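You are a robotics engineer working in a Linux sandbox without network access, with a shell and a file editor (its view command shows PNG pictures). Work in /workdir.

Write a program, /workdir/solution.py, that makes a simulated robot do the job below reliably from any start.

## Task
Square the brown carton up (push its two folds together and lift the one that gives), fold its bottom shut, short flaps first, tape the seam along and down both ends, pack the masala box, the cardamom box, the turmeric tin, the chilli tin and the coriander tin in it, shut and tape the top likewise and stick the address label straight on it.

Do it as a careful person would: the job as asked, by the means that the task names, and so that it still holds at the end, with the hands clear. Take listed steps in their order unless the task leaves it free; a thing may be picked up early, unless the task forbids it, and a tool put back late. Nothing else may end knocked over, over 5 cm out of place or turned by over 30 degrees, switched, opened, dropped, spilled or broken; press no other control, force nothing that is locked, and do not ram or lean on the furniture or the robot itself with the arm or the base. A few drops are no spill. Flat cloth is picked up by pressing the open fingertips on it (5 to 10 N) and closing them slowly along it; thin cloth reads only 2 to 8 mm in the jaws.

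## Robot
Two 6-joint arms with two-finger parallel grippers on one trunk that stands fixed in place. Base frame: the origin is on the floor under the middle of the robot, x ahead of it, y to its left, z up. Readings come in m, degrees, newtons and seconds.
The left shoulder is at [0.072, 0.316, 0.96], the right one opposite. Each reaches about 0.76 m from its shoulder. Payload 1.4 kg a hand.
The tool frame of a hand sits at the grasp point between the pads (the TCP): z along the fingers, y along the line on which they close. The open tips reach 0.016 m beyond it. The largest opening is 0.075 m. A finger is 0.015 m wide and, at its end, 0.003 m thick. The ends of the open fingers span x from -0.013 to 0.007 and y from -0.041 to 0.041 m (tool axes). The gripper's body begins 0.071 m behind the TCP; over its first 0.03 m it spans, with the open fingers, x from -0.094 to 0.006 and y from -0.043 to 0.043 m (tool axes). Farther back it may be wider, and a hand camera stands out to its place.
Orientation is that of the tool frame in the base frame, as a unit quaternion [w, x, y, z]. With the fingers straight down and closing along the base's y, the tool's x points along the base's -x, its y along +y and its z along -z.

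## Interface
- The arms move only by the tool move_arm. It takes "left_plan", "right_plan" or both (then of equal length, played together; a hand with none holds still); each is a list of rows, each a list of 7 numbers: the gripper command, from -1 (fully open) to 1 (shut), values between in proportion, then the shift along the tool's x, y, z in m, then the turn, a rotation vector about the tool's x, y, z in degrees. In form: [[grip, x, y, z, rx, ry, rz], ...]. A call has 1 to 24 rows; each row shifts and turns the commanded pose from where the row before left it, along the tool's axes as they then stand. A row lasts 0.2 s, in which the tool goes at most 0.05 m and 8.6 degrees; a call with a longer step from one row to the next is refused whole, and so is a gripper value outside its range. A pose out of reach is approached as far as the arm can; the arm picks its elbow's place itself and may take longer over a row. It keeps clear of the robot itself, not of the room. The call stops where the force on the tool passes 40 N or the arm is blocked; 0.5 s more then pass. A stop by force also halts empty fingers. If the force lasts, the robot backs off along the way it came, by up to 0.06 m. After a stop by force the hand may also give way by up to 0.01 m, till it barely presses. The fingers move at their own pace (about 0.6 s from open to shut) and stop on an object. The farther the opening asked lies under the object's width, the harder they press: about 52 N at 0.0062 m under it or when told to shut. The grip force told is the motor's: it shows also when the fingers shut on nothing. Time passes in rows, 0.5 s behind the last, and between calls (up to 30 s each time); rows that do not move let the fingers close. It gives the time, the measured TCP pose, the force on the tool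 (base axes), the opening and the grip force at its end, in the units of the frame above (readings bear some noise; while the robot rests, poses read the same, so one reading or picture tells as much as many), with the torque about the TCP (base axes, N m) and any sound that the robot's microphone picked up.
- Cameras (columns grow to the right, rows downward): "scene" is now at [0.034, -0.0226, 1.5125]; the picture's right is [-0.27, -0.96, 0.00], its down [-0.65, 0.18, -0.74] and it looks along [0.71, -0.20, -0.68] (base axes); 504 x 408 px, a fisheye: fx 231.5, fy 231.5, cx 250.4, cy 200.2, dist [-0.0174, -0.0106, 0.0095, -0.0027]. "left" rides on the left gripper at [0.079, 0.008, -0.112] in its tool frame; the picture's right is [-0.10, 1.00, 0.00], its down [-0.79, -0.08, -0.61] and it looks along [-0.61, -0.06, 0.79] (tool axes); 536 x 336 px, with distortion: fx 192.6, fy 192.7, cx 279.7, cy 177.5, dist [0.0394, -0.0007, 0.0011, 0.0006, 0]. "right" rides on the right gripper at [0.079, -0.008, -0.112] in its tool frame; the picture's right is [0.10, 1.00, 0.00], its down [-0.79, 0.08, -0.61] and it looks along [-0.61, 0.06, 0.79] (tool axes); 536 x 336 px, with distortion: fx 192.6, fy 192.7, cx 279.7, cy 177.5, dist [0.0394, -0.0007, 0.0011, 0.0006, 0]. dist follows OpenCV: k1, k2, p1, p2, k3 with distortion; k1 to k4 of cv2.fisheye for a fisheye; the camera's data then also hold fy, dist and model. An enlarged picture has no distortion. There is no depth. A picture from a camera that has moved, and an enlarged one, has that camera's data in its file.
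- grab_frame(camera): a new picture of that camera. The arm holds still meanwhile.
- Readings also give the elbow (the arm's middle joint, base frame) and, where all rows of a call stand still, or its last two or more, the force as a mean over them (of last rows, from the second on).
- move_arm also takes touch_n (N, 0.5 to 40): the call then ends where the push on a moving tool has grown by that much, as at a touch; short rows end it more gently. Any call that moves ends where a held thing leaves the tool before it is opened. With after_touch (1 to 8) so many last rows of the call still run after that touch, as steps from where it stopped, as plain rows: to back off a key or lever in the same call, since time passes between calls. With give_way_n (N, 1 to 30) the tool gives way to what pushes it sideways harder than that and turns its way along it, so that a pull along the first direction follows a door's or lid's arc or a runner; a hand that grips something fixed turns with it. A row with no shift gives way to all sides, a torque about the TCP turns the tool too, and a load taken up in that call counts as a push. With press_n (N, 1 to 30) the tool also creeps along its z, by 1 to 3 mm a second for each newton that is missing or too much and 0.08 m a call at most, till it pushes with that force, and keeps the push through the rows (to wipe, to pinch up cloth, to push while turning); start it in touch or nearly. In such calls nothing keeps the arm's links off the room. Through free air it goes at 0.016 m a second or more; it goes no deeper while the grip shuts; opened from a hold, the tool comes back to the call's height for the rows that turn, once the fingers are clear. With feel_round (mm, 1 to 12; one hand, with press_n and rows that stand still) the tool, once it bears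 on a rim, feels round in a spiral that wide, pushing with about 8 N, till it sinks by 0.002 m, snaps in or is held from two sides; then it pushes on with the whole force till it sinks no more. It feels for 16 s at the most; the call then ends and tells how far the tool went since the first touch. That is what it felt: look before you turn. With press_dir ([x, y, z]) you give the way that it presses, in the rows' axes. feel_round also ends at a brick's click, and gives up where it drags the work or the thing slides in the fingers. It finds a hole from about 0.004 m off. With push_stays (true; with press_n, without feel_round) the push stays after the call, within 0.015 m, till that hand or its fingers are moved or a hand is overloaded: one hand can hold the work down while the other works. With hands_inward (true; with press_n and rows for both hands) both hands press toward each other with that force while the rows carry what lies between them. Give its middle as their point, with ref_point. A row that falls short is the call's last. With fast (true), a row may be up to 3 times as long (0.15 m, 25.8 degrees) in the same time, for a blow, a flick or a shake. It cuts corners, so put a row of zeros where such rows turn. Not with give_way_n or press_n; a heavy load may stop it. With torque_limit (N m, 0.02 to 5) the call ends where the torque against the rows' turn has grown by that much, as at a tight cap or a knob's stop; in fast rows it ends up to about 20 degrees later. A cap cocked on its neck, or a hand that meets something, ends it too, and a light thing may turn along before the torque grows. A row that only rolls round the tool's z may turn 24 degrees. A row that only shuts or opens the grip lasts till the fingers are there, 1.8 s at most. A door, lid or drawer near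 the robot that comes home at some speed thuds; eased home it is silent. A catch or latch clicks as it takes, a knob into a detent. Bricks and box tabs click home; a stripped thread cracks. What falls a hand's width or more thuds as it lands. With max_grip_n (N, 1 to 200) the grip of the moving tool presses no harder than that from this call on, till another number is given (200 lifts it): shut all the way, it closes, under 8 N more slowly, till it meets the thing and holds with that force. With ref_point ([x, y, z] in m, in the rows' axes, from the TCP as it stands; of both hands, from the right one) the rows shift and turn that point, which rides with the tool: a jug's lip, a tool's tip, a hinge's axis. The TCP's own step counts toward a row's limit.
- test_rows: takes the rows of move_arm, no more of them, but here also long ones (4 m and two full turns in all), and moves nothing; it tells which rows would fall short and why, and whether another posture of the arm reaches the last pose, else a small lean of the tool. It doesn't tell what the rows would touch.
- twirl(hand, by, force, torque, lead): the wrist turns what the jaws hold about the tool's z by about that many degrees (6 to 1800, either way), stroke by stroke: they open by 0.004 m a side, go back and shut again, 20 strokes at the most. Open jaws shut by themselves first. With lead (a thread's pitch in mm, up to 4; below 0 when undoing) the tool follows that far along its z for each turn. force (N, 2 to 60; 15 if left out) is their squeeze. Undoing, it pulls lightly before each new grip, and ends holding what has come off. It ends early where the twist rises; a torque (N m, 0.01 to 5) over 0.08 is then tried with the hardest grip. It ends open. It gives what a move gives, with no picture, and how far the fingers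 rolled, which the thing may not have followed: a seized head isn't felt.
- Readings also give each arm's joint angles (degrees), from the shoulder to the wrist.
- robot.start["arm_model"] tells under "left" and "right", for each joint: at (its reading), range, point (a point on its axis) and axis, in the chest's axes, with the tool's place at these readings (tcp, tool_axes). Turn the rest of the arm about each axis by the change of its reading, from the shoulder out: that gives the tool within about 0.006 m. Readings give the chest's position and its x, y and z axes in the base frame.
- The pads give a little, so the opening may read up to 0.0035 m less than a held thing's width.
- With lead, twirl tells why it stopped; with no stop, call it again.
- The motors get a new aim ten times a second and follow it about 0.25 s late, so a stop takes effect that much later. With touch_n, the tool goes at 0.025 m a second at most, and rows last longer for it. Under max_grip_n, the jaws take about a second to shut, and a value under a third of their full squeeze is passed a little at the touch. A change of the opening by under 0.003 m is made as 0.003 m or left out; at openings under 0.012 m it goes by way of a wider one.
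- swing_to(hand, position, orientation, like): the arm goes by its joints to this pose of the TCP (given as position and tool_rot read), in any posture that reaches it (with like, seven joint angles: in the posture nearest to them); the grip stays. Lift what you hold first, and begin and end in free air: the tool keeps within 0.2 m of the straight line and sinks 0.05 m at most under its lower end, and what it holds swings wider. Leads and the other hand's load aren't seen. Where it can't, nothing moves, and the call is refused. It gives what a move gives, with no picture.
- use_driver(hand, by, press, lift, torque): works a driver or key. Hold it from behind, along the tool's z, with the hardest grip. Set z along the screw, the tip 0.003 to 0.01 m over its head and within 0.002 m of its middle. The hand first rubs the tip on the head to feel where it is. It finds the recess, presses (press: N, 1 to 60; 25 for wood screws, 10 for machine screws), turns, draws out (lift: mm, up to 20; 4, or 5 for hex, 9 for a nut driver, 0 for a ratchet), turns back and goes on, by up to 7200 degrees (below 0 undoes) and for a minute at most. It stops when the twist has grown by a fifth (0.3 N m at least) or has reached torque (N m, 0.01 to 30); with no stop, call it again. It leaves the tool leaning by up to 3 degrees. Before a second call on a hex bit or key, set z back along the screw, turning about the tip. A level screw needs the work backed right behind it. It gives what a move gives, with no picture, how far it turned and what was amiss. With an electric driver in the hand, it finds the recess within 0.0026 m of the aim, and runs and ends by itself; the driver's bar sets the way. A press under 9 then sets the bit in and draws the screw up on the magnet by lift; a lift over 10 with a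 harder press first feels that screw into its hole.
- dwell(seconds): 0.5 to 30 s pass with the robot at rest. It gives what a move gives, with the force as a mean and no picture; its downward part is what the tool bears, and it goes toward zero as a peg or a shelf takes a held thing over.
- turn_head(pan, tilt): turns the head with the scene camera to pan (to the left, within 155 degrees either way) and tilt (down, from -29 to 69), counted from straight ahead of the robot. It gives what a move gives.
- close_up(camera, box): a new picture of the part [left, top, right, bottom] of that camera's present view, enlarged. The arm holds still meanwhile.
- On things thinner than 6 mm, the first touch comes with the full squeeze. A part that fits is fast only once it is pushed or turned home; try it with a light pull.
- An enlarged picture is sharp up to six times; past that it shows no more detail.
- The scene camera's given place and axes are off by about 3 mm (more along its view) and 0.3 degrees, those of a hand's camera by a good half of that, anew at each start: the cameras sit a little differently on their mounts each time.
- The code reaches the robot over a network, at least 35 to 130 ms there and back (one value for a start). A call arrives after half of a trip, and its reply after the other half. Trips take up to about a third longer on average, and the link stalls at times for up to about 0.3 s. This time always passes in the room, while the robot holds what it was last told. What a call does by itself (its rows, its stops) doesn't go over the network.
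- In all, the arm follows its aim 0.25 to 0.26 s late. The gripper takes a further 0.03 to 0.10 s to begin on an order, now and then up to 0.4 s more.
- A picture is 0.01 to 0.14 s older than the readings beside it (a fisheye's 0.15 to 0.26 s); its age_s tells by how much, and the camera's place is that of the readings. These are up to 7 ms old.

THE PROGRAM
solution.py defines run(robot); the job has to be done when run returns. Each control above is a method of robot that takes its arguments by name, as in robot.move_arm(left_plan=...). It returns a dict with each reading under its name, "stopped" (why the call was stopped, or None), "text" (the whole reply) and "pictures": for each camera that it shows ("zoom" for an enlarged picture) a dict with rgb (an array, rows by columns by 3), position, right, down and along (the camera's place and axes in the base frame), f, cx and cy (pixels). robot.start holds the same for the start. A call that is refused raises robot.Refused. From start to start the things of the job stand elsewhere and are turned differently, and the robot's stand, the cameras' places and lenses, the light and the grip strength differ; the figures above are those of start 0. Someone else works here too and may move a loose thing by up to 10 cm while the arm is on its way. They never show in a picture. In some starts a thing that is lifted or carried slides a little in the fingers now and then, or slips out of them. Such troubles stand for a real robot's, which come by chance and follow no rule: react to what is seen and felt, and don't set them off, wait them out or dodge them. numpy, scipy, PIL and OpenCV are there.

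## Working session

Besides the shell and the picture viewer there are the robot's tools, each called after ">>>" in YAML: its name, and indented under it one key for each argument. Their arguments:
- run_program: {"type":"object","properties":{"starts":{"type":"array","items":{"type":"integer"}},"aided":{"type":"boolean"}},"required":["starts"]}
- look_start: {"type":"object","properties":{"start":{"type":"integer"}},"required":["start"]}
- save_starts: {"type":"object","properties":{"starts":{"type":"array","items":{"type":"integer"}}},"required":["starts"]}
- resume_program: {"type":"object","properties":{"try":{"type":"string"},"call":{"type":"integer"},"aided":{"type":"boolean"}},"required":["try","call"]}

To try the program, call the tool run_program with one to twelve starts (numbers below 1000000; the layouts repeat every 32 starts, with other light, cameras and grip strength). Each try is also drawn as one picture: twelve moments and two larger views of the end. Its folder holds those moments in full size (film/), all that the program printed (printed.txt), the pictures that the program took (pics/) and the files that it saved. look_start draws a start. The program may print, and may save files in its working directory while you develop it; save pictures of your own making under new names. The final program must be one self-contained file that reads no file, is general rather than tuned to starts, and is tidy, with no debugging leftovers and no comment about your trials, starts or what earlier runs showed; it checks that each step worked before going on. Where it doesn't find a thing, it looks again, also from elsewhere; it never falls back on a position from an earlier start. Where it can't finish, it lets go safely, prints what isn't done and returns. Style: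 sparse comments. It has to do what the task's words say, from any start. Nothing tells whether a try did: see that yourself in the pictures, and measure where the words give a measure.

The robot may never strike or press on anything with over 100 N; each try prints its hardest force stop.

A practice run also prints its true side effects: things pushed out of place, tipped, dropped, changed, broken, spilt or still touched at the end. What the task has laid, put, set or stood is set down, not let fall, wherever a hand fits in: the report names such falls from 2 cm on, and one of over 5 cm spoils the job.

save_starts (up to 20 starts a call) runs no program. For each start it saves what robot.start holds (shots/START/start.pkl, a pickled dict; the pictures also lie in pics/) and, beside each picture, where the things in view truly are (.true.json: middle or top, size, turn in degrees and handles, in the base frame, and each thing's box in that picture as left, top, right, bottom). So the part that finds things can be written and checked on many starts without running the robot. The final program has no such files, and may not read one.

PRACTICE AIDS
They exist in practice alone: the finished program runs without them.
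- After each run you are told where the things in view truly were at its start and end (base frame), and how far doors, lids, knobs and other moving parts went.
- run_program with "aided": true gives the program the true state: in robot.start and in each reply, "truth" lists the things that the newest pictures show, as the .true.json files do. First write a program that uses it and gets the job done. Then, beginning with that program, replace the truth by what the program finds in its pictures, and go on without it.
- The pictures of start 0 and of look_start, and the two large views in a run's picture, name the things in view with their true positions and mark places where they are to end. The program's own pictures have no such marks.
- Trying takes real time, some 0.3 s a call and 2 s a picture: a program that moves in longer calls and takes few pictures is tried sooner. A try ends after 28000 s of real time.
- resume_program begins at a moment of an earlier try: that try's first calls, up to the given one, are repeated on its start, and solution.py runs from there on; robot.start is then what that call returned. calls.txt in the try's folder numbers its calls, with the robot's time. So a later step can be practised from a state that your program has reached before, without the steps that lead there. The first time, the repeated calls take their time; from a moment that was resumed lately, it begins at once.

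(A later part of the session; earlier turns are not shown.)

```bash
cd /workdir/dev; sed -n 1,390p job.py
```

```text
class Failed(Exception):
    pass


BENCH = (0.435, 0.015, 151.5)
GOODS_LOOKS = (((0.42, 0.33), 100), ((0.35, 0.5), 65), ((0.6, 0.3), 65), ((0.45, 0.05), 80), ((0.55, 0.18), None), ((0.62, 0.1), None))


class Box:
    """The standing carton: t runs along the seam to the robot's left, n across it away from the robot."""

    def __init__(self, x, y, yaw, rim):
        self.c, self.yaw = vec(x, y, rim), yaw
        self.t = yawed(yaw) @ X
        self.n = np.cross(self.t, Z)

    def at(self, s=0.0, w=0.0, h=0.0):
        return self.c + s * self.t + w * self.n + h * Z

    def local(self, p):
        return (p - self.c) @ np.column_stack([self.t, self.n, Z])

    def block(self, above, around=0.0):
        high = self.c[2] + above - TABLE
        return [(self.at(h=above - high / 2), yawed(self.yaw), vec(LENGTH + around, WIDTH + around, high))]


def slab(pose, size, shift=(0, 0, 0)):
    """The block of a thing that stands on the table."""
    return vec(*pose[:2], TABLE + size[2] / 2) + yawed(pose[2]) @ shift, yawed(pose[2]), np.array(size)


def goods_blocks(name, pose):
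    size = GOODS[name][0]
    return [slab(pose, size)] if size is PACKET else [slab((*pose[:2], a), size * (0.92, 0.4, 1)) for a in (0, 45, 90, 135)]


GUN_BLOCKS = np.array([[(0.037, 0.0085, 0.029), (0.112, 0.112, 0.058)], [(0.115, -0.038, 0.029), (0.08, 0.05, 0.058)],
                       [(-0.084, -0.0178, 0.029), (0.14, 0.026, 0.026)]])


def fingertip(arm, tip, R, push=None):
    """Waypoint that puts the shut fingers' tip there, pushing with that force."""
    p = tip - 0.016 * R[:, 2]
    return (*((p, R) if push is None else arm.loaded(p, R, (push, tip))), 1)


class Bench(Body):
    """Knows where things are on the table."""

    def __init__(self, robot):
        super().__init__(robot)
        self.goods, self.blues = {}, {}
        self.gun = self.label = self.flat = self.box = None

    def rooms(self, arm, Q, gap):
        """What is carried is kept over the table."""
        rooms = super().rooms(arm, Q, gap)
        if arm.put_back:
            p, R, _, _ = arm.chain.fk(np.atleast_2d(Q))
            rooms['brink'] = (p + R @ np.median(arm.load[:, :3], axis=0))[:, 0] - self.edge
        return rooms

    def rest(self, *arms):
        for a in arms or (self.L, self.R):
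            p = vec(0.0, 0.54 if a is self.L else -0.44, 0.96)
            if np.linalg.norm(a.p - p) > 0.04:
                self.travel({a: (p, down(105 * a.side))})

    def get_clear(self, a):
        a.resync()
        ways = (Z,) if len(a.load) else (Z - a.R[:, 2], Z)
        places = np.array([a.p] + [a.p + d * way for d in (0.04, 0.08, 0.12) for way in ways])
        leant = np.array([a.leant(p, a.R) for p in places])
        k = np.argmax(np.minimum(self.room(a, a.chain.ik(places, leant)[0], a.gap), 0.02))
        if k:
            self.go(a, places[k], leant[k], step=0.02, strict=False)

    def set_down_here(self, a):
        a.resync()
        with suppress(Upset):
            self.go(a, lifted(a.p, TABLE + 0.02), step=0.005, touch_n=12)
        a.let_go()
        self.go(a, grip=opening(a.gap + 0.025))
        self.get_clear(a)

    def back_off(self):
        """Takes the hands clear; what they carry goes back where it came from."""
        arms = sorted((self.L, self.R), key=lambda a: len(a.load))
        for a in arms:
            a.resync()
        self.move({a: [(None, None, a.grip if len(a.load) else min(a.grip, opening(a.gap + 0.025)))] for a in arms}, strict=False)
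        for a in arms:
            for _ in range(3):
                with suppress(Upset):
                    self.get_clear(a)
                    if a.put_back:
                        a.put_back()
                    if not len(a.load):
                        self.rest(a)
                    break
            if a.put_back:
                self.set_down_here(a)

    def persist(self, step, *args, review=lambda: False):
        """Repeats a step that is upset, unless the review then finds it done."""
        for left in (3, 2, 1, 0):
            try:
                return step(*args)
            except Upset as trouble:
                print('UPSET', step.__name__, args[:1], trouble)  #D
                self.back_off()
                if review():
                    return None
                if not left:
                    raise Failed(str(trouble))

    def attempt(self, step, *args):
        """Runs a step whose outcome is then looked at."""
        try:
            step(*args)
            self.rest()
        except Upset as trouble:
            print('UPSET', getattr(step, 'func', step).__name__, trouble)  #D
            self.back_off()

    def until(self, done, failure, step, *args, tries=5):
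        for _ in range(tries):
            self.attempt(step, *args)
            if done():
                return
            print('AGAIN', failure)  #D
        raise Failed(failure)

    def without_arms(self, pic, spare=0.008):
        for a in (self.L, self.R):
            centres, radii = a.balls(a.q, a.gap, loaded=False)
            pic.cover(centres[0], radii + spare)
        return pic

    def look(self, at, half=80):
        """An enlarged picture from the head."""
        u = np.clip(self.whole.project(at), half, np.array(self.whole.rgb.shape[1::-1]) - half)
        reply = self.robot.close_up(camera='scene', box=[float(v) for v in (*(u - half), *(u + half))])
        pic = self.without_arms(Picture(reply['pictures']['zoom'], self.whole.blue, self.mount))
        shot(self, pic, reply)  #D
        return pic

    def glance(self, arm, blue=None):
        reply = self.robot.grab_frame(camera=arm.name)
        frame = reply['pictures'][arm.name]
        place, axes = arm.truly(frame['position'], np.column_stack([frame[k] for k in AXES]))
        pic = Picture({**frame, 'position': place, **dict(zip(AXES, axes.T))}, blue, like=self.blues.get(arm.name))
        shot(self, pic, reply)  #D
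        return pic

    def peer(self, at):
        """A picture from the left hand, for what the carton hides from the head."""
        p = vec(at[0] - 0.17, at[1] + 0.12, 0.98)
        self.persist(self.travel, {self.L: (p, self.L.leant(p, down(-35)), -1)})
        self.go(self.L, rest=2)
        return self.without_arms(self.glance(self.L), 0.002)

    def on_table(self, p):
        x, low, high = self.card
        return self.edge - 0.02 < p[0] < (x - 0.01 if low - 0.02 < p[1] < high + 0.02 else 0.85) and self.ends[0] < p[1] < self.ends[1]

    def note_card(self, x, low, high):
        self.card = x, low, high
        self.blocks['card'] = [(vec(x - 0.006, (low + high) / 2, TABLE) + rot(Y, 26) @ (0.06, 0, 0.15), rot(Y, 26), vec(0.12, high - low, 0.3))]

    def card_in(self, pic):
        middle, axes, size = self.blocks['card'][0]
        return pic.mask([middle + CORNERS * (size + 0.01) @ axes.T])

    def survey(self):
        self.blocks['unseen'] = [slab((0.6, 0, 0), (0.8, 1.5, 0.09)), slab((0.8, 0, 0), (0.3, 0.6, 0.3)), slab((0.3, -0.72, 0), (1.5, 0.2, 1))]
        self.take(self.robot.turn_head(pan=0, tilt=58))
        self.persist(self.rest)
        frame = self.robot.grab_frame(camera='scene')['pictures']['scene']
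        self.mount = find_mount(self.without_arms(Picture(frame)))
        self.whole = Picture(frame, mount=self.mount)
        shot(self, self.whole)  #D
        self.edge, *self.ends, (x, low, high) = find_table(self.whole)
        del self.blocks['unseen']
        self.note_card(x, low, high)
        upright = self.whole.mask([CORNERS * (0.08, high - low, 0.3) + (x + 0.05, (low + high) / 2, TABLE + 0.15)])
        self.drawings = cv2.dilate(upright & (self.whole.card() > 0.1), np.ones((3, 3), np.uint8))
        self.blocks['wall'] = [slab((0.3, self.ends[0] - 0.12, 0), (1.5, 0.2, 1))]
        print('table', round(self.edge, 3), np.round(self.ends, 3), np.round(self.card, 3), (1000 * self.mount).round(1))  #D
        self.see_goods(*GOODS)
        self.see_gun()
        self.see_feeder()
        self.see_flat()
        self.gun_home = self.gun
        for arm in (self.L, self.R):
            self.persist(self.calibrate, arm, [0.0, 0.06, -0.04, 0.1])

    def calibrate(self, arm, nearer):
        """Looks at the flat carton through the hand's camera to learn where the hand truly is."""
        flat, views = self.flat, []
        out = lifted(flat, 0) - arm.chain.base
        p = arm.chain.base + unit(out) * (min(0.37, np.linalg.norm(out) - 0.04) - nearer.pop(0)) + 0.98 * Z
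        for roll in (85, 0, -85):
            self.travel({arm: (p, arm.leant(p, tool(lifted(flat, TABLE) - p, -out) @ yawed(-roll * arm.side) @ rot(Y, 12)))}, rest=2)
            views.append((arm.q, self.glance(arm)))
        self.rest(arm)
        self.see_flat()
        zeros = find_zeros(copy(arm), views, flat)
        if zeros is None or np.abs((self.flat - flat) * (1, 1, 0.003)).max() > 0.004:
            raise Upset(f'the {arm.name} camera does not make out the flat carton')
        self.blues[arm.name] = views[1][1].blue
        arm.rezero(zeros)
        arm.read(self.last)
        arm.cp, arm.cR = arm.sent = arm.truly(*arm.sent)

    def search(self, what, places, find):
        """Looks at one place after the other till find makes something of the picture."""
        for at, half in places:
            self.picture = self.look(vec(*at, TABLE + 0.03), half) if half else self.peer(at)
            if (found := find(self.picture)) is not None:
                return found
            for a in (self.L, self.R):
                if not len(a.load) and self.room(a, a.q, a.gap)[0] > 0.01:
                    self.persist(self.rest, a)
        raise Failed(f'{what} is not to be seen')

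    def note(self, name, pose):
        self.goods[name], self.blocks[name] = pose, goods_blocks(name, pose)

    def see_goods(self, *names):
        missing = list(names)

        def find(pic, overturned=False):
            pic.table = np.maximum(pic.table, self.card_in(pic) & (pic.sat < 0.3))
            for name in list(missing):
                if (pose := find_goods(pic, name, lambda p: self.on_table(p) and p[1] > -0.12, overturned)) is not None:
                    err(self, name, pose)  #D
                    self.note(name, pose)
                    if pose[3]: print('POSTURE', name, pose[2:].round())  #D
                    missing.remove(name)
            return None if missing else True

        try:
            self.search('one of the goods', GOODS_LOOKS, find)
        except Failed:
            self.search('one of the goods', GOODS_LOOKS[:4], partial(find, overturned=True))

    def note_gun(self, pose):
        p, G = gun_frame(pose)
        self.gun, self.blocks['gun'] = pose, [(p + G @ middle, G, size) for middle, size in GUN_BLOCKS]

    def see_gun(self):
        def find(pic):
            pose = find_fallen_gun(pic)
            return find_gun(pic, self.on_table) if pose is None or gun_frame(pose)[1][2, 2] > 0.95 and pose[5] < 0.05 else pose

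        self.note_gun(self.search('the tape gun', (((0.45, -0.27), 85), ((0.45, -0.1), 125)), find))
        p, G = gun_frame(self.gun)
        self.note_card(self.card[0] - 1.1 * min(outside(p + GUN_HULL @ G.T, *self.blocks['card'][0]).min(), 0), *self.card[1:])
        gunseen(self)  #D

    def see_feeder(self):
        self.label = self.search('the label', (((0.42, -0.42), 80), ((0.45, -0.35), 115)),
                                 lambda pic: find_label(pic, lambda p: self.on_table(p) and p[1] < -0.1))
        self.blocks['feeder'] = [slab(self.label, (0.12, 0.118, 0.075), (0.026, 0, 0)), slab(self.label, (0.114, 0.076, 0.075))]
        err(self, 'address label', self.label)  #D

    def see_flat(self):
        self.flat = self.search('the flat carton', (((0.42, 0.04), 85), ((0.45, 0.04), 115)), lambda pic: find_flat(pic, self.on_table))
        self.tube = vec(*self.flat, 2)
        self.blocks['carton'] = [slab(self.flat, (0.253, 0.37, 0.012))]
        err(self, 'flat', self.flat)  #D


GRASP_Z = TABLE + 0.028


class Handler(Bench):
    """Picks up and sets down the packets and tins with the left hand."""

    def best_pose(self, p, R, cost, gap, ignore, clear=0.012):
        """Index of the cheapest of these left-hand poses that is in reach, also from above, and has room."""
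        L = self.L
        (q, margin), (above, margin_above) = L.chain.ik(p, R), L.chain.ik(p + 0.055 * Z, R)
        ok = np.flatnonzero(np.minimum(margin, margin_above) > 4)
        cost = cost + np.abs(q[:, 5]) * 0.6
        ok = ok[np.argsort(cost[ok])][:400]
        if len(ok):
            room, by_carton = (np.min([self.room(L, k[ok], gap, ignore=('table', soft, *ignore)) for k in (q, above)], axis=0) for soft in ('carton', ''))
            if room.max() > 0:
                return ok[np.argmin(cost[ok] + 300 * (np.maximum(clear - room, 0) - np.minimum(by_carton, 0)) + 50 * (room < 0))]

    def grasp(self, name, pitches, rolls=(0,)):
        """Orientation in which to take it, and its turn against the hand; None if there is none."""
        pose = self.goods[name]
        p = vec(*pose[:2], GRASP_Z)
        if GOODS[name][0] is TIN and pose[3] != LYING:
            yaws = [(heading(p - self.L.chain.base) + a, 0) for a in range(-90, 91, 15)]
        else:
            yaws = [(pose[2] + k + a, abs(a) / 7) for k in range(0, 360, 90 if pose[3] == LYING else 180) for a in (0, -11, 11, -22, 22)]
        ways = [(yawed(y) @ rot(Y, -a) @ rot(X, r) @ down(), c + abs(a - pitches[0]) / 10 + abs(r) / 4, a)
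                for y, c in yaws for a in pitches for r in rolls]
        R, cost, pitch = (np.array(v) for v in zip(*ways))
        k = self.best_pose(np.tile(p, (len(R), 1)), R, cost, 0.075, (name,))
        return None if k is None else (R[k], pitch[k])

    def any_grasp(self, name):
        return self.grasp(name, range(0, 60, 8), (0, -12, 12)) or self.grasp(name, range(0, -40, -8), (0, -20, 20))

    def pick(self, name, way):
        L, pose = self.L, self.goods[name]
        aim, (R, pitch) = vec(*pose[:2], GRASP_Z), way
        self.travel({L: (aim + 0.055 * Z, R, -1)})
        self.settle(L, within=0.004)
        off, turned = find_goods_near(self.glance(L), name, pose) or (Z * (pose[3] != LYING), 0)
        across = unit(R[:, 1] * (1, 1, 0))
        print('hover', name, pitch, round(1000 * off @ across), round(1000 * np.linalg.norm(off)), round(turned))  #D
        if abs(off @ across) > 0.02 or np.linalg.norm(off) > 0.03 or abs(turned) > 15 + abs(pitch) / 3:
            raise Upset(f'the {name} has been moved')
        aim = aim + across * (off @ across)
        self.go(L, aim, step=0.014, touch_n=24)
        self.go(L, grip=1, max_grip_n=25)
        st(self, 'grip', L)  #D
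        if not 0.03 < L.gap < 0.068:
            raise Upset(f'the {name} was missed')
        del self.blocks[name]
        L.load, L.put_back = np.array([[x, 0, 0.004, 0.026] for x in (-0.02, 0.02)]), lambda: self.lay(name, pose, aim, R)
        self.go(L, aim + 0.045 * Z, step=0.025)

    def put(self, p, gap=0.075):
        L = self.L
        self.go(L, p + 0.008 * Z, step=0.014)
        self.go(L, p - np.clip(L.p[2] - L.cp[2], -0.004, 0.008) * Z, step=0.008)
        st(self, 'put', L)  #D
        L.let_go()
        self.go(L, grip=opening(gap))

    def lay(self, name, pose, p, R):
        self.travel({self.L: (p + 0.045 * Z, R)})
        self.settle(self.L, within=0.004)
        self.put(p - 0.001 * Z)
        self.note(name, pose)
        self.go(self.L, p + 0.06 * Z)

    def set_aside(self, name, zones):
        """Moves it to a free place near the left arm that lies in none of the zones."""
        L = self.L
        old = self.goods[name]
        way = self.any_grasp(name)
        if way is None:
            raise Failed(f'the {name} is out of reach')
        spots = np.array([(x, y, GRASP_Z) for x in np.arange(self.edge + 0.045, 0.6, 0.015) for y in np.arange(0.3, self.ends[1] - 0.05, 0.015)])
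        size = 0.03 if GOODS[name][0] is TIN else 0.045
        spots = spots[np.min([outside(spots, *k) for k in zones], axis=0) > size + 0.012]
        spare = np.min([np.full(len(spots), 1.0)] + [outside(spots, *k) for n in self.goods if n != name for k in self.blocks[n]], axis=0) - size
        reach = np.linalg.norm((spots - L.chain.base)[:, :2], axis=1)
        cost = 100 * np.maximum(0.04 - spare, 0) + 40 * np.maximum(reach - (0.44 if size < 0.04 else 0.5), 0) + 1e3 * (spare < 0.008)
        cost += 3 * np.linalg.norm(spots[:, :2] - old[:2], axis=1) + 40 * np.maximum(0.27 - reach, 0)
        ahead = heading(np.cross(way[0][:, 1], Z))
        ways = [(spots[k], yawed((y := heading(spots[k] - L.chain.base) + a) - ahead) @ way[0], cost[k] + 3 * (abs(a) > 40), y)
                for k in np.argsort(cost)[:70] for a in (0, -20, 20, -40, 40, -80, 80)]
        p, R, cost, yaw = (np.array(v) for v in zip(*ways))
        if (k := self.best_pose(p, R, cost, 0.075, (name,))) is None:
            raise Failed(f'there is no free place for the {name}')
        self.pick(name, way)
        self.lay(name, vec(*p[k, :2], yaw[k] * (size > 0.04), UPRIGHT), p[k], R[k])

    def clear(self, zones):
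        for _ in range(12):
            inside = [n for n, pose in self.goods.items() if min(outside(goods_shape(n, pose)[0], *k).min() for k in zones) < -0.004]
            if not inside:
                return
            try:
                self.set_aside(min(inside, key=lambda n: (self.any_grasp(n) is None, -self.goods[n][1])), zones)
            except Upset as trouble:
                print('UPSET', trouble)  #D
                self.back_off()
                self.see_goods(*self.goods)
        raise Failed('the goods could not be moved out of the way')


BENCH_ZONES = [slab((0.41, 0.035, 0), (0.42, 0.47, 0.2)), slab((0.7, 0, 0), (0.3, 0.38, 0.2))]


class Squarer(Handler):
    """Makes a standing tube of the flat carton."""
```

```bash
cd /workdir/dev; sed -n 556,1000p job.py
```

```text
class Gunner(Squarer):
    """Handles the tape gun with the right hand."""

    def gun_room(self, poses):
        """At 1 the gun lies well on the table and clear of everything."""
        balls = np.array([placed([GUN_BALLS[:, :3]], k)[0] for k in poses])
        spare = [np.min([(outside(balls, *k) - GUN_BALLS[:, 3]).min(1) for k in blocks], axis=0) for blocks in
                 (self.blocks['feeder'] + self.blocks['card'], Box(*BENCH, TABLE + HEIGHT).block(0) + self.blocks['carton'])]
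        return np.min([spare[0] / 0.016, spare[1] / 0.035, (balls[:, 6:, 0].min(1) - self.edge) / 0.012], axis=0)

    def parking(self):
        """A place for the gun, clear of the carton, at which the hand can take it either way round."""
        poses = np.array([(x, y, a) for x in np.arange(0.3, 0.5, 0.015) for y in np.arange(-0.3, -0.12, 0.015) for a in range(-75, -24, 5)])
        holds = [[np.array(v) for v in zip(*(gun_hold(k, grip, h) for k in poses))] for grip in (CARRY_GRIP, TAPE_GRIP) for h in (0, 0.065)]
        margin = np.min([self.R.margin(*hold) for hold in holds], axis=0)
        worth = np.minimum(margin / 6, self.gun_room(poses)).clip(None, 1.5) - np.linalg.norm(poses[:, :2] - (0.37, -0.24), axis=1)
        for k in np.argsort(-worth)[:60]:
            if worth[k] > 0.2 and self.ease(poses[k], (CARRY_GRIP, TAPE_GRIP)).min() > 0.9:
                print('parking', poses[k], worth[k].round(2))  #D
                return poses[k]
        raise Failed('there is no room for the tape gun')

    def take_gun(self, grip):
        R = self.R
        p, Rg = gun_hold(self.gun, grip)
        self.travel({R: (p + 0.06 * Z, Rg, opening(0.056))})
        self.settle(R)
        pic = self.without_arms(self.glance(R), 0.002)
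        seen = find_gun(pic, lambda q: True, [self.gun])
        off = None if seen is None else Rg.T @ (gun_hold(seen, grip)[0] - p)
        print('gun hover', seen is not None and ((1000 * off).round(), round(wrap(seen[2] - self.gun[2]), 1)))  #D
        if off is None or np.linalg.norm(off) > 0.022 or abs(wrap(seen[2] - self.gun[2])) > 12:
            raise Upset('the tape gun has been moved')
        self.tint = pic.blue
        self.lift_gun(p + 0.7 * lifted(Rg @ off, 0), grip, 0.04)

    def take_fallen_gun(self, grip, force=200):
        R = self.R
        p, Rg = gun_hold(self.gun, grip)
        self.travel({R: (p - 0.07 * Rg[:, 2], Rg, -1)})
        self.settle(R, within=0.003)
        seen = find_fallen_gun(self.without_arms(self.glance(R), 0.002), [self.gun])
        off = np.zeros(3) if seen is None else Rg.T @ (gun_hold(seen, grip)[0] - p)
        print('fallen hover', mm(off))  #D
        self.lift_gun(p + Rg @ (np.clip(off, -0.025, 0.025) * (0.6, 0.8, 0.3)), grip, 0.064, force)

    def lift_gun(self, p, grip, widest, force=200):
        R = self.R
        self.go(R, p, step=0.012)
        self.go(R, grip=1, max_grip_n=force)
        st(self, 'gun', R)  #D
        if not 0.015 < R.gap < widest:
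            raise Upset('the tape gun was missed')
        del self.blocks['gun']
        self.hold_gun(grip)
        self.taping, R.put_back = grip is TAPE_GRIP, partial(self.lay_gun, self.gun)
        self.red = self.taping and gun_red(self.in_hand())
        self.go(R, p + 0.06 * Z, step=0.02)

    def in_hand(self):
        return self.without_arms(self.glance(self.R, self.tint), 0.002)

    def hold_gun(self, grip):
        self.grip, self.R.load = grip, np.c_[(GUN_BALLS[:, :3] - grip[0]) @ grip[1], GUN_BALLS[:, 3]]

    def gun_slid(self):
        """The hand's camera shows the gun as before, as long as the grip holds."""
        if self.taping:
            red = gun_red(pic := self.in_hand())
            print('same grip', round((red & self.red).sum() / (red | self.red).sum(), 2))  #D
            if (red & self.red).sum() < 0.7 * (red | self.red).sum():
                self.red = red
                self.hold_gun(find_grip(pic, self.R.p, self.R.R, self.grip))
                return True

    def on_gun(self, points):
        return self.R.p + (points - self.grip[0]) @ self.grip[1] @ self.R.R.T

    def lay_gun(self, pose):
        R = self.R
        self.gun_slid()
        self.travel({R: gun_hold(pose, self.grip, 0.055)})
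        if self.gun_slid():
            self.travel({R: gun_hold(pose, self.grip, 0.055)})
        self.settle(R, within=0.003)
        unsure = len(pose) > 3 or self.taping and self.grip is not TAPE_GRIP
        self.go(R, *gun_hold(pose, self.grip, -0.001 - 0.01 * unsure), step=0.01, rest=1, strict=False)
        st(self, 'laid', R)  #D
        self.leave_gun(pose)

    def leave_gun(self, pose):
        R = self.R
        R.let_go()
        self.note_gun(pose)
        if len(pose) > 3:
            return self.let_tip(pose)
        self.go(R, grip=opening(0.056))
        self.go(R, R.p + 0.07 * Z, step=0.025)

    def let_tip(self, pose):
        """The open hand sinks with the gun, so that the lower finger comes free."""
        R = self.R
        fall = (gun_hold(pose, self.grip)[0] - gun_hold(pose[:3], self.grip)[0])[2] * (abs(pose[4]) < 70)
        low = R.p - np.clip(self.rooms(R, R.q, 0.075)['table'][0] - 0.003, 0, max(fall, 0)) * Z
        self.move({R: [(None, None, opening(R.gap + 0.01)), (low, None, -1)]}, step=0.008, rest=2, strict=False)
        self.go(R, low - 0.07 * R.R[:, 2], step=0.012)

    def ease(self, pose, grips):
        """How well each grip takes the gun there: at 1 it has all the reach and room that it needs, below 0 too little."""
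        p, Q = (np.array(v) for v in zip(*(gun_hold(pose, grip, h) for h in (0, 0.06) for grip in grips)))
        q, margin = self.R.chain.ik(p, Q)
        return np.minimum(margin / 3, self.room(self.R, q, 0.056, ignore=('table', 'gun')) / 0.01 + 1).reshape(2, -1).min(0).clip(None, 1)

    def can_hold(self, holds):
        """Which of these poses the open hand can enter and rise from."""
        p, Q = map(np.array, zip(*holds))
        able = np.ones(len(p), bool)
        for at in (p, p - 0.07 * Q[:, :, 2], p + 0.05 * Z):
            q, margin = self.R.chain.ik(at, Q)
            able &= margin > 2
            if able.any():
                able[able] = self.room(self.R, q[able], 0.075, ignore=('gun',)) > 0.001
        return able

    def set_gun_tilted(self, tilts):
        """Sets the fallen gun down with the first pitch and roll that the arm can give it."""
        grips = odd_grips()
        grips = [grips[k] for k in np.flatnonzero(self.can_hold(gun_hold(self.gun, g) for g in grips))]
        places = np.array([self.free_place(self.park[2] + a, 1) for a in sorted(range(-180, 180, 20), key=abs)])
        places = places[np.argsort(-np.minimum(self.gun_room(places), 0.8), kind='stable')]
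        for pose in (vec(*place, *tilt, 0) for tilt in tilts for place in places if grips):
            if (able := self.can_hold(gun_hold(pose, g) for g in grips)).any():
                print('tilt gun', len(grips), np.round(pose, 3), mm(grips[able.argmax()][0]), grips[able.argmax()][1][:, 2].round(2))  #D
                self.take_fallen_gun(grips[able.argmax()])
                self.lay_gun(pose)
                return True

    def overturn_gun(self):
        places = np.array([(x, y, a) for x in np.arange(0.32, 0.56, 0.04) for y in np.arange(-0.48, -0.14, 0.04) for a in range(-80, 81, 20)])
        places = sorted(places[self.gun_room(places) > 1], key=lambda k: np.linalg.norm((k - self.park - 0.08 * X) * (1, 1, 0.002)))
        for way in ((a, b, c) for c in (0, -20, 20) for b in (-180, -200, -160, -220, -140, -120) for a in (0, 180)):
            for place in places if self.can_hold([gun_hold(self.gun, end_grip(*way))])[0] else ():
                way_down = [gun_hold(reared(place, pitch), end_grip(way[0], 10 - 1.85 * pitch)) for pitch in range(60, -1, -15)]
                if self.can_hold(way_down).all():
                    print('flip gun', way, place.round(3))  #D
                    self.flip_gun(*way, way_down, place)
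                    return True

    def draw_gun(self):
        """Draws the gun nearer under a fingertip."""
        R, (p, G) = self.R, gun_frame(self.gun)
        start, by = p + lifted(G @ ROLL.mean(0), (ROLL @ G[2]).max() + 0.005), lifted(self.free_place(0, 0) - self.gun[:3], 0)

        def press(s, h=0.0, force=0.0):
            tip = start + s * by + h * Z
            return fingertip(R, tip, R.leant(tip + 0.05 * Z, down(heading(start - R.chain.base))), force * (0.5 * (s > 0) * unit(by) - Z))

        if np.linalg.norm(by) > 0.04 and R.margin(*press(0, 0.04)[:2]) > 0:
            self.travel({R: press(0, 0.04)})
            self.settle(R, within=0.004)
            deep = self.feel({R: press(0)}, -Z, 0.015)[R]
            self.move({R: [press(s, -deep, 12) for s in np.linspace(0, 1, 6)]}, step=0.014, rest=1)
            st(self, 'drawn', R)  #D
            self.go(R, *press(1, 0.05))
            return True

    def right_gun(self):
        """A gun on its edge tips the last of the way by itself. Failing all else, it is only brought nearer."""
        tilts = sorted(((pitch, roll) for pitch in (0, 12, 25) for roll in range(-60, 61, 15)), key=lambda t: 1.5 * t[0] + abs(t[1]))
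        if not (self.set_gun_tilted(tilts) or self.overturn_gun() or self.make_room() or self.draw_gun()
                or self.set_gun_tilted([(0, 180), (0, 90), (-18, -90)])):
            raise Failed('the tape gun has fallen out of reach')

    def flip_gun(self, turn, swing, skew, way_down, place):
        """The handle's end turns in a light grip till the gun hangs, and on as its nose is set down the other way."""
        R, pose = self.R, self.gun

        def lay():
            self.travel({R: (way_down[0][0] + 0.045 * Z, way_down[0][1])}, step=0.025, max_grip_n=200)
            st(self, 'swung', R), tr(self, 'red tape gun')  #D
            self.move({R: way_down}, step=0.012, rest=2, strict=False)
            st(self, 'flipped', R), tr(self, 'red tape gun')  #D
            self.leave_gun(place)

        self.take_fallen_gun(end_grip(turn, swing, skew), LIGHT_SQUEEZE)
        R.put_back = lay
        self.move({R: [gun_hold(reared(pose, pose[3] + (90 - pose[3]) * s, 180 + wrap(pose[4] - 180) * (1 - s)), end_grip(turn, swing - (90 + swing) * s), 0.02 * s)
                       for s in (0.25, 0.5, 0.75, 1)]}, step=0.015, rest=4)
        st(self, 'hanging', R), tr(self, 'red tape gun')  #D
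        self.hold_gun(min((end_grip(turn, b) for b in range(-150, -29, 5)), key=lambda grip: R.R[2] @ grip[1][0]))
        self.travel({R: (vec(0.35, -0.28, TABLE + 0.305), tool(-Z, np.cross(way_down[0][1][:, 1], -Z)))}, step=0.015, rest=3)
        self.go(R, max_grip_n=200, rest=2)
        st(self, 'hanging', R), tr(self, 'red tape gun')  #D
        self.hold_gun(end_grip(turn, -101))
        lay()

    def move_gun(self, goal):
        """Takes the gun to the goal or, if no grip does for both places, a part of the way."""
        if len(self.gun) > 3:
            return self.right_gun()
        here = self.ease(self.gun, GRIPS)
        for share in (1, 0.7, 0.4, 0):
            pose = goal if share == 1 else self.free_place(goal[2], share)
            if (ease := np.minimum(here, self.ease(pose, GRIPS))).max() > 0:
                grip = GRIPS[np.argmax(ease > 0.4 * ease.max())]
                print('gun move', self.gun.round(3), pose.round(3), np.argmax(ease > 0.4 * ease.max()), ease[0].round(2), ease.max().round(2))  #D
                self.take_gun(grip)
                return self.lay_gun(pose)
        self.gun = vec(*self.gun, 0, 0, 0)
        self.right_gun()

    def free_place(self, yaw, share):
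        yaw = self.gun[2] + share * wrap(yaw - self.gun[2])
        poses = np.array([(x, y, yaw) for x in np.arange(0.3, 0.5, 0.02) for y in np.arange(-0.4, -0.12, 0.02)])
        return poses[np.argmax(np.minimum(self.gun_room(poses), 1) - np.linalg.norm(poses[:, :2] - self.park[:2], axis=1))]

    def gun_at(self, goal):
        self.persist(self.rest, self.R)
        self.see_gun()
        return len(self.gun) == 3 and np.linalg.norm(self.gun[:2] - goal[:2]) < 0.018 and abs(wrap(self.gun[2] - goal[2])) < 8

    def bring_gun(self, goal):
        if not self.gun_at(goal):
            self.until(lambda: self.gun_at(goal), 'the tape gun is not in its place', self.move_gun, goal, tries=8)

    def park_gun(self):
        self.park = self.parking()
        self.bring_gun(self.park)


UPSIDE_RIM, RIM = TABLE + HEIGHT + FLAP, TABLE + HEIGHT + 0.002
CLAMP_FORCE = 10
WIDE_LOOKS = (((0.45, 0.04), 90), ((0.45, 0.04), 125))


def flap_hold(yaw, pitch):
    """The right hand on a flap that leads off toward yaw, pitched down."""
    F = yawed(yaw) @ rot(Y, pitch)
    z = F @ yawed(35) @ X
    return tool(z, np.cross(z, F[:, 2]))


class Folder(Gunner):
    """Stands the carton up, folds its flaps and turns it over."""

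    def see_box(self, rim, flaps, near=None, span=45):
        near = vec(*self.box.c[:2], self.box.yaw) if near is None else np.array(near)
        for _ in range(2):
            pose = self.search('the carton', ((near[:2] + (0.04, 0), 75), (near[:2], 115)),
                               lambda pic: find_box(pic.ignore(self.whole, self.drawings), near, rim, flaps, span))
            if np.linalg.norm(pose[:2] - near[:2]) < 0.07:
                break
            near[:2] = pose[:2]
        self.note_box(pose, rim)

    def restore(self, flaps):
        """Finds the carton after an upset and, if it has been shoved, brings it back."""
        self.see_box(self.box.c[2], flaps, (*self.box.c[:2], BENCH[2]), 90)
        if abs(self.flaps[2:]).max() < 12:
            self.true_tube(flaps, 2)
        else:
            self.into_reach()

    def on_box(self, step, *args):
        self.persist(step, *args, review=lambda: self.restore(self.flaps))

    def box_at(self, pose, within, degrees):
        return np.linalg.norm(self.box.c[:2] - pose[:2]) < within and abs(wrap(self.box.yaw - pose[2], 180)) < degrees

    def note_box(self, pose, rim):
        self.box, self.shear, self.flaps = Box(*pose[:3], rim), pose[3], pose[4:]
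        self.blocks['carton'] = self.box.block(FLAP * sincos(min(abs(self.flaps)))[1], 0.01 - 2 * FLAP * sincos(np.clip(min(self.flaps), -42, 0))[0])
        err(self, 'box', pose)  #D

    def stands(self):
        """Tells whether the tube stands; if not, it notes where it lies."""
        def find(pic):
            score = carton_score(pic.ignore(self.whole, self.drawings)) * pic.free
            standing, lying = find_box(pic, vec(*BENCH), UPSIDE_RIM, (0, 0, 0, 0), 90), find_tube(pic, self.tube)
            worth = [-np.inf if standing is None else pic.total(score, box_shape(standing, UPSIDE_RIM)),
                     -np.inf if lying is None else pic.total(score, tube_shape(lying))]
            print('stands', np.round(worth), standing if worth[0] > worth[1] else lying)  #D
            return None if max(worth) < 0 else (worth[0] > worth[1], standing, lying)

        stands, standing, lying = self.search('the carton', WIDE_LOOKS, find)
        if stands:
            self.note_box(standing, UPSIDE_RIM)
        else:
            self.see_tube(lying)
        return stands

    def take_flap(self, edge, yaw, pitch):
        R, hold, lying = self.R, flap_hold(yaw, pitch), pitch < 60
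        g = edge + 0.014 * (yawed(yaw) @ X if lying else -Z)
        self.travel({R: (g - (0.055 if lying else 0.08) * hold[:, 2], hold, opening(0.05))})
        self.settle(R, within=0.003)
        self.go(R, g + 0.008 * lying * Z, step=0.012)
        self.move({R: [(g + h * lying * pitch / 22 * Z, hold, grip) for h, grip in ((0.013, 0.4), (0.019, 0.9), (0.021, 1))]}, max_grip_n=200, rest=2)
        st(self, 'flap', R), tr(self, 'now', 'brown carton'), print('pitch', pitch)  #D
        if not 0.0008 < R.gap < 0.008:
            raise Upset('the flap was missed')
        return g

    def stand_up(self, edge, yaw, end):
        """Takes the lying carton by the edge of its upper flap and raises it till it hangs over end."""
        def room(pitch):
            hold = flap_hold(yaw, pitch)
            return self.room(self.R, self.R.chain.ik(edge + 0.008 * Z - 0.03 * hold[:, 2], hold)[0], 0.05, ignore=('carton',))[0]

        low = next((a for a in range(22, 40, 3) if room(a) > 0.014), 40)
        g = self.take_flap(edge, yaw, low)
        top = max(g[2] + 0.07, end[2] + 0.04)
        steps = ((0.1, g[2] + 0.013 + low / 1000, low + 2), (0.35, (g[2] + 2 * top) / 3, max(low + 2, 32)), (0.6, top, 48), (0.85, top, 68), (1, end[2] + 0.012, 88))
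        self.move({self.R: [(lifted(g + (end - g) * s, z), flap_hold(yaw + (-25 - yaw) * s, pitch)) for s, z, pitch in steps]}, step=0.016, turn=5)
        st(self, 'hung', self.R), tr(self, 'now', 'brown carton')  #D

    def set_down(self, edge, yaw):
        """Sets the hanging carton down with the held flap's edge there, facing yaw."""
        R, hold = self.R, flap_hold(yaw, 88)
        self.go(R, edge + 0.012 * Z, hold, step=0.016, turn=6)
        self.settle(R, within=0.004)
        self.go(R, edge - 0.016 * Z, step=0.008, touch_n=22, strict=False)
        st(self, 'set', R), tr(self, 'now', 'brown carton')  #D
        self.go(R, grip=opening(0.04))
        self.blocks['carton'] = Box(*BENCH, edge[2]).block(0, 0.01)
        self.go(R, R.cp - 0.075 * hold[:, 2])
        self.rest()

    def raise_tube(self):
        s, c = sincos(self.tube[3])
        edge = vec(*self.tube[:2], TABLE + 0.002) + yawed(self.tube[2]) @ vec(-HEIGHT / 2 - FLAP, 0.085 - WIDTH * c, WIDTH * s)
        goal = Box(*BENCH, UPSIDE_RIM)
        self.stand_up(edge, self.tube[2], vec(0.44, 0.01, UPSIDE_RIM + FLAP))
        self.set_down(goal.at(-0.01, -WIDTH / 2, FLAP), heading(-goal.n))

    def stand_tube(self):
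        self.see_tube(self.tube)
        for _ in range(4):
            if self.tube[3] < 65:
                self.square()
            self.attempt(self.raise_tube)
            if self.stands():
                return
        raise Failed('the carton could not be stood up')

    def fetch_box(self):
        """Carries the standing carton back to its place by one of its flaps."""
        def flaps(box, shear):
            across = yawed(-shear) @ box.n
            return [(box.at(h=FLAP) + s * half, heading(s * out)) for s in (1, -1)
                    for half, out in ((across * WIDTH / 2, box.n), (box.t * LENGTH / 2, np.cross(Z, across)))]

        def lean(edge, yaw):
            Q = self.R.leant(edge, flap_hold(yaw, 88), 1)
            return np.linalg.norm(turn_between(Q, flap_hold(yaw, 88))) + 90 * (self.R.margin(edge, Q) < 0)

        now, goal = flaps(self.box, self.shear), flaps(Box(*BENCH, self.box.c[2]), self.shear)
        ways = [(a, b) for i, a in enumerate(now) for b in goal[i % 2::2] if i % 2 == 0 or max(self.flaps[:2]) < 12]
        start, end = min(ways, key=lambda w: lean(*w[0]) + lean(*w[1]) + abs(wrap(w[0][1] - w[1][1])) / 30)
        print('fetch', mm(start[0]), round(start[1]), round(end[1]), round(lean(*start)), round(lean(*end)))  #D
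        if lean(*start) + lean(*end) > 35:
            raise Failed('the carton is out of reach')
        grip = self.take_flap(*start, 88)
        self.move({self.R: [(grip + 0.026 * Z,), ((grip + end[0]) / 2 + 0.019 * Z, flap_hold(start[1] + wrap(end[1] - start[1]) / 2, 88))]}, step=0.016, turn=6)
        self.set_down(*end)

    def shear_back(self):
        """Holds both long flaps, carries the tube to its place and bends it a little past square."""
        L, R = self.L, self.R
        rim, past = self.box.c[2], np.clip(0.9 * self.shear + 9 * np.sign(self.shear), -35, 35) * (abs(self.shear) > 2.5)
        now, goal = vec(*self.box.c[:2], self.box.yaw, self.shear), vec(*BENCH, -past)

        def holds(pose, back=0.0, gap=0.0):
            box = Box(*pose[:3], rim + FLAP - 0.016)
            half = (WIDTH / 2 + 0.001) * yawed(-pose[3]) @ box.n
            hands = {L: (box.c + half, tool(-Z - 0.6 * box.t - 0.1 * box.n, box.t)), R: (box.c - half, flap_hold(box.yaw - 270, 95))}
            return {a: (p - back * Q[:, 2], Q, opening(gap)) for a, (p, Q) in hands.items()}

        self.travel(holds(now, 0.072, 0.052))
        self.settle(L, R, within=0.003)
        self.play(holds(now, 0, 0.052), step=0.014)
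        self.play(holds(now), max_grip_n=200)
        st(self, 'both'), tr(self, 'now', 'brown carton')  #D
        if not all(0.0008 < a.gap < 0.008 for a in (L, R)):
            raise Upset('a flap was missed')
        self.play(*(holds(now + (goal - now) * s) for s in (0.25, 0.5, 0.75, 1)), step=0.012, turn=4, rest=3)
        st(self, 'bent'), tr(self, 'now', 'brown carton')  #D
        self.play(holds((*BENCH, 0)), step=0.012, rest=1)
        self.play(holds((*BENCH, 0), 0, 0.035))
        self.blocks['carton'] = Box(*BENCH, rim).block(FLAP, 0.01)
        self.play(holds((*BENCH, 0), 0.072, 0.035))

    def true_tube(self, flaps, slack=1):
        """A little shear may stay: the short flaps take it out as they go in."""
        for k in range(6):
            if abs(self.shear) < 3.5 * slack + 3 * k and self.box_at(BENCH, 0.02 * slack, 6 * slack):
                return
            self.attempt(self.shear_back if self.box_at(BENCH, 0.07, 28) else self.fetch_box)
            self.see_box(self.box.c[2], flaps, BENCH, 90)
        if abs(self.shear) > 20 or not self.box_at(BENCH, 0.04 * slack, 12 * slack):
            raise Failed('the carton does not stay square and in its place')

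    def crease(self, k):
        """Pinches a flap and tips it in. A mere push would shear the empty tube flat or slide it away."""
        box, side, arm = self.box, (-1) ** k, self.R if k < 2 else self.L
        wall = Box(*box.at(side * LENGTH / 2)[:2], box.yaw - self.shear, UPSIDE_RIM)

        def hold(angle, back=0.0, gap=0.0):
            s, c = sincos(angle)
            along = c * Z - s * side * (wall.t if k < 2 else box.n)
            if k < 2:
                p, Q = wall.at(0, 0.005) + 0.062 * along, tool(np.interp(angle, (0, 55), (0.95, 0.7)) * wall.n - along, -wall.n)
            else:
                p, Q = box.at(0.088, side * WIDTH / 2) + 0.058 * along, tool(-box.t - 0.33 * along, -along)
            return p - 0.004 * Z - back * Q[:, 2], Q, opening(gap)

        self.travel({arm: hold(self.flaps[k], 0.09, 0.052)})
        self.settle(arm, within=0.003)
        self.go(arm, *hold(self.flaps[k], 0, 0.052), step=0.014)
        self.go(arm, grip=1, max_grip_n=200)
        if not 0.0008 < arm.gap < 0.008:
            raise Upset('a flap was missed')
        self.move({arm: [hold(a) for a in np.linspace(self.flaps[k], 57, 5)[1:]]}, turn=5, rest=1)
        st(self, 'crease', arm), tr(self, 'now', 'brown carton')  #D
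        self.move({arm: [hold(42), hold(30)]}, turn=5)
        tr(self, 'now', 'brown carton')  #D
        self.go(arm, *hold(28, 0, 0.035))
        tr(self, 'now', 'brown carton')  #D
        self.go(arm, *hold(25, 0.09, 0.035))
        tr(self, 'now', 'brown carton')  #D

    def creased(self, k, flaps, tries):
        self.flaps[k] = 0
        for _ in range(tries):
            self.attempt(self.crease, k)
            self.see_box(UPSIDE_RIM, flaps)
            if self.flaps[k] > 12:
                return True
            self.restore(flaps)

    def crease_flaps(self):
        self.true_tube((0, 0, 0, 0), 3)
        if not (self.creased(0, (20, 0, 0, 0), 3) and self.creased(1, (20, 20, 0, 0), 3)):
            raise Failed('the short flaps do not fold')
```

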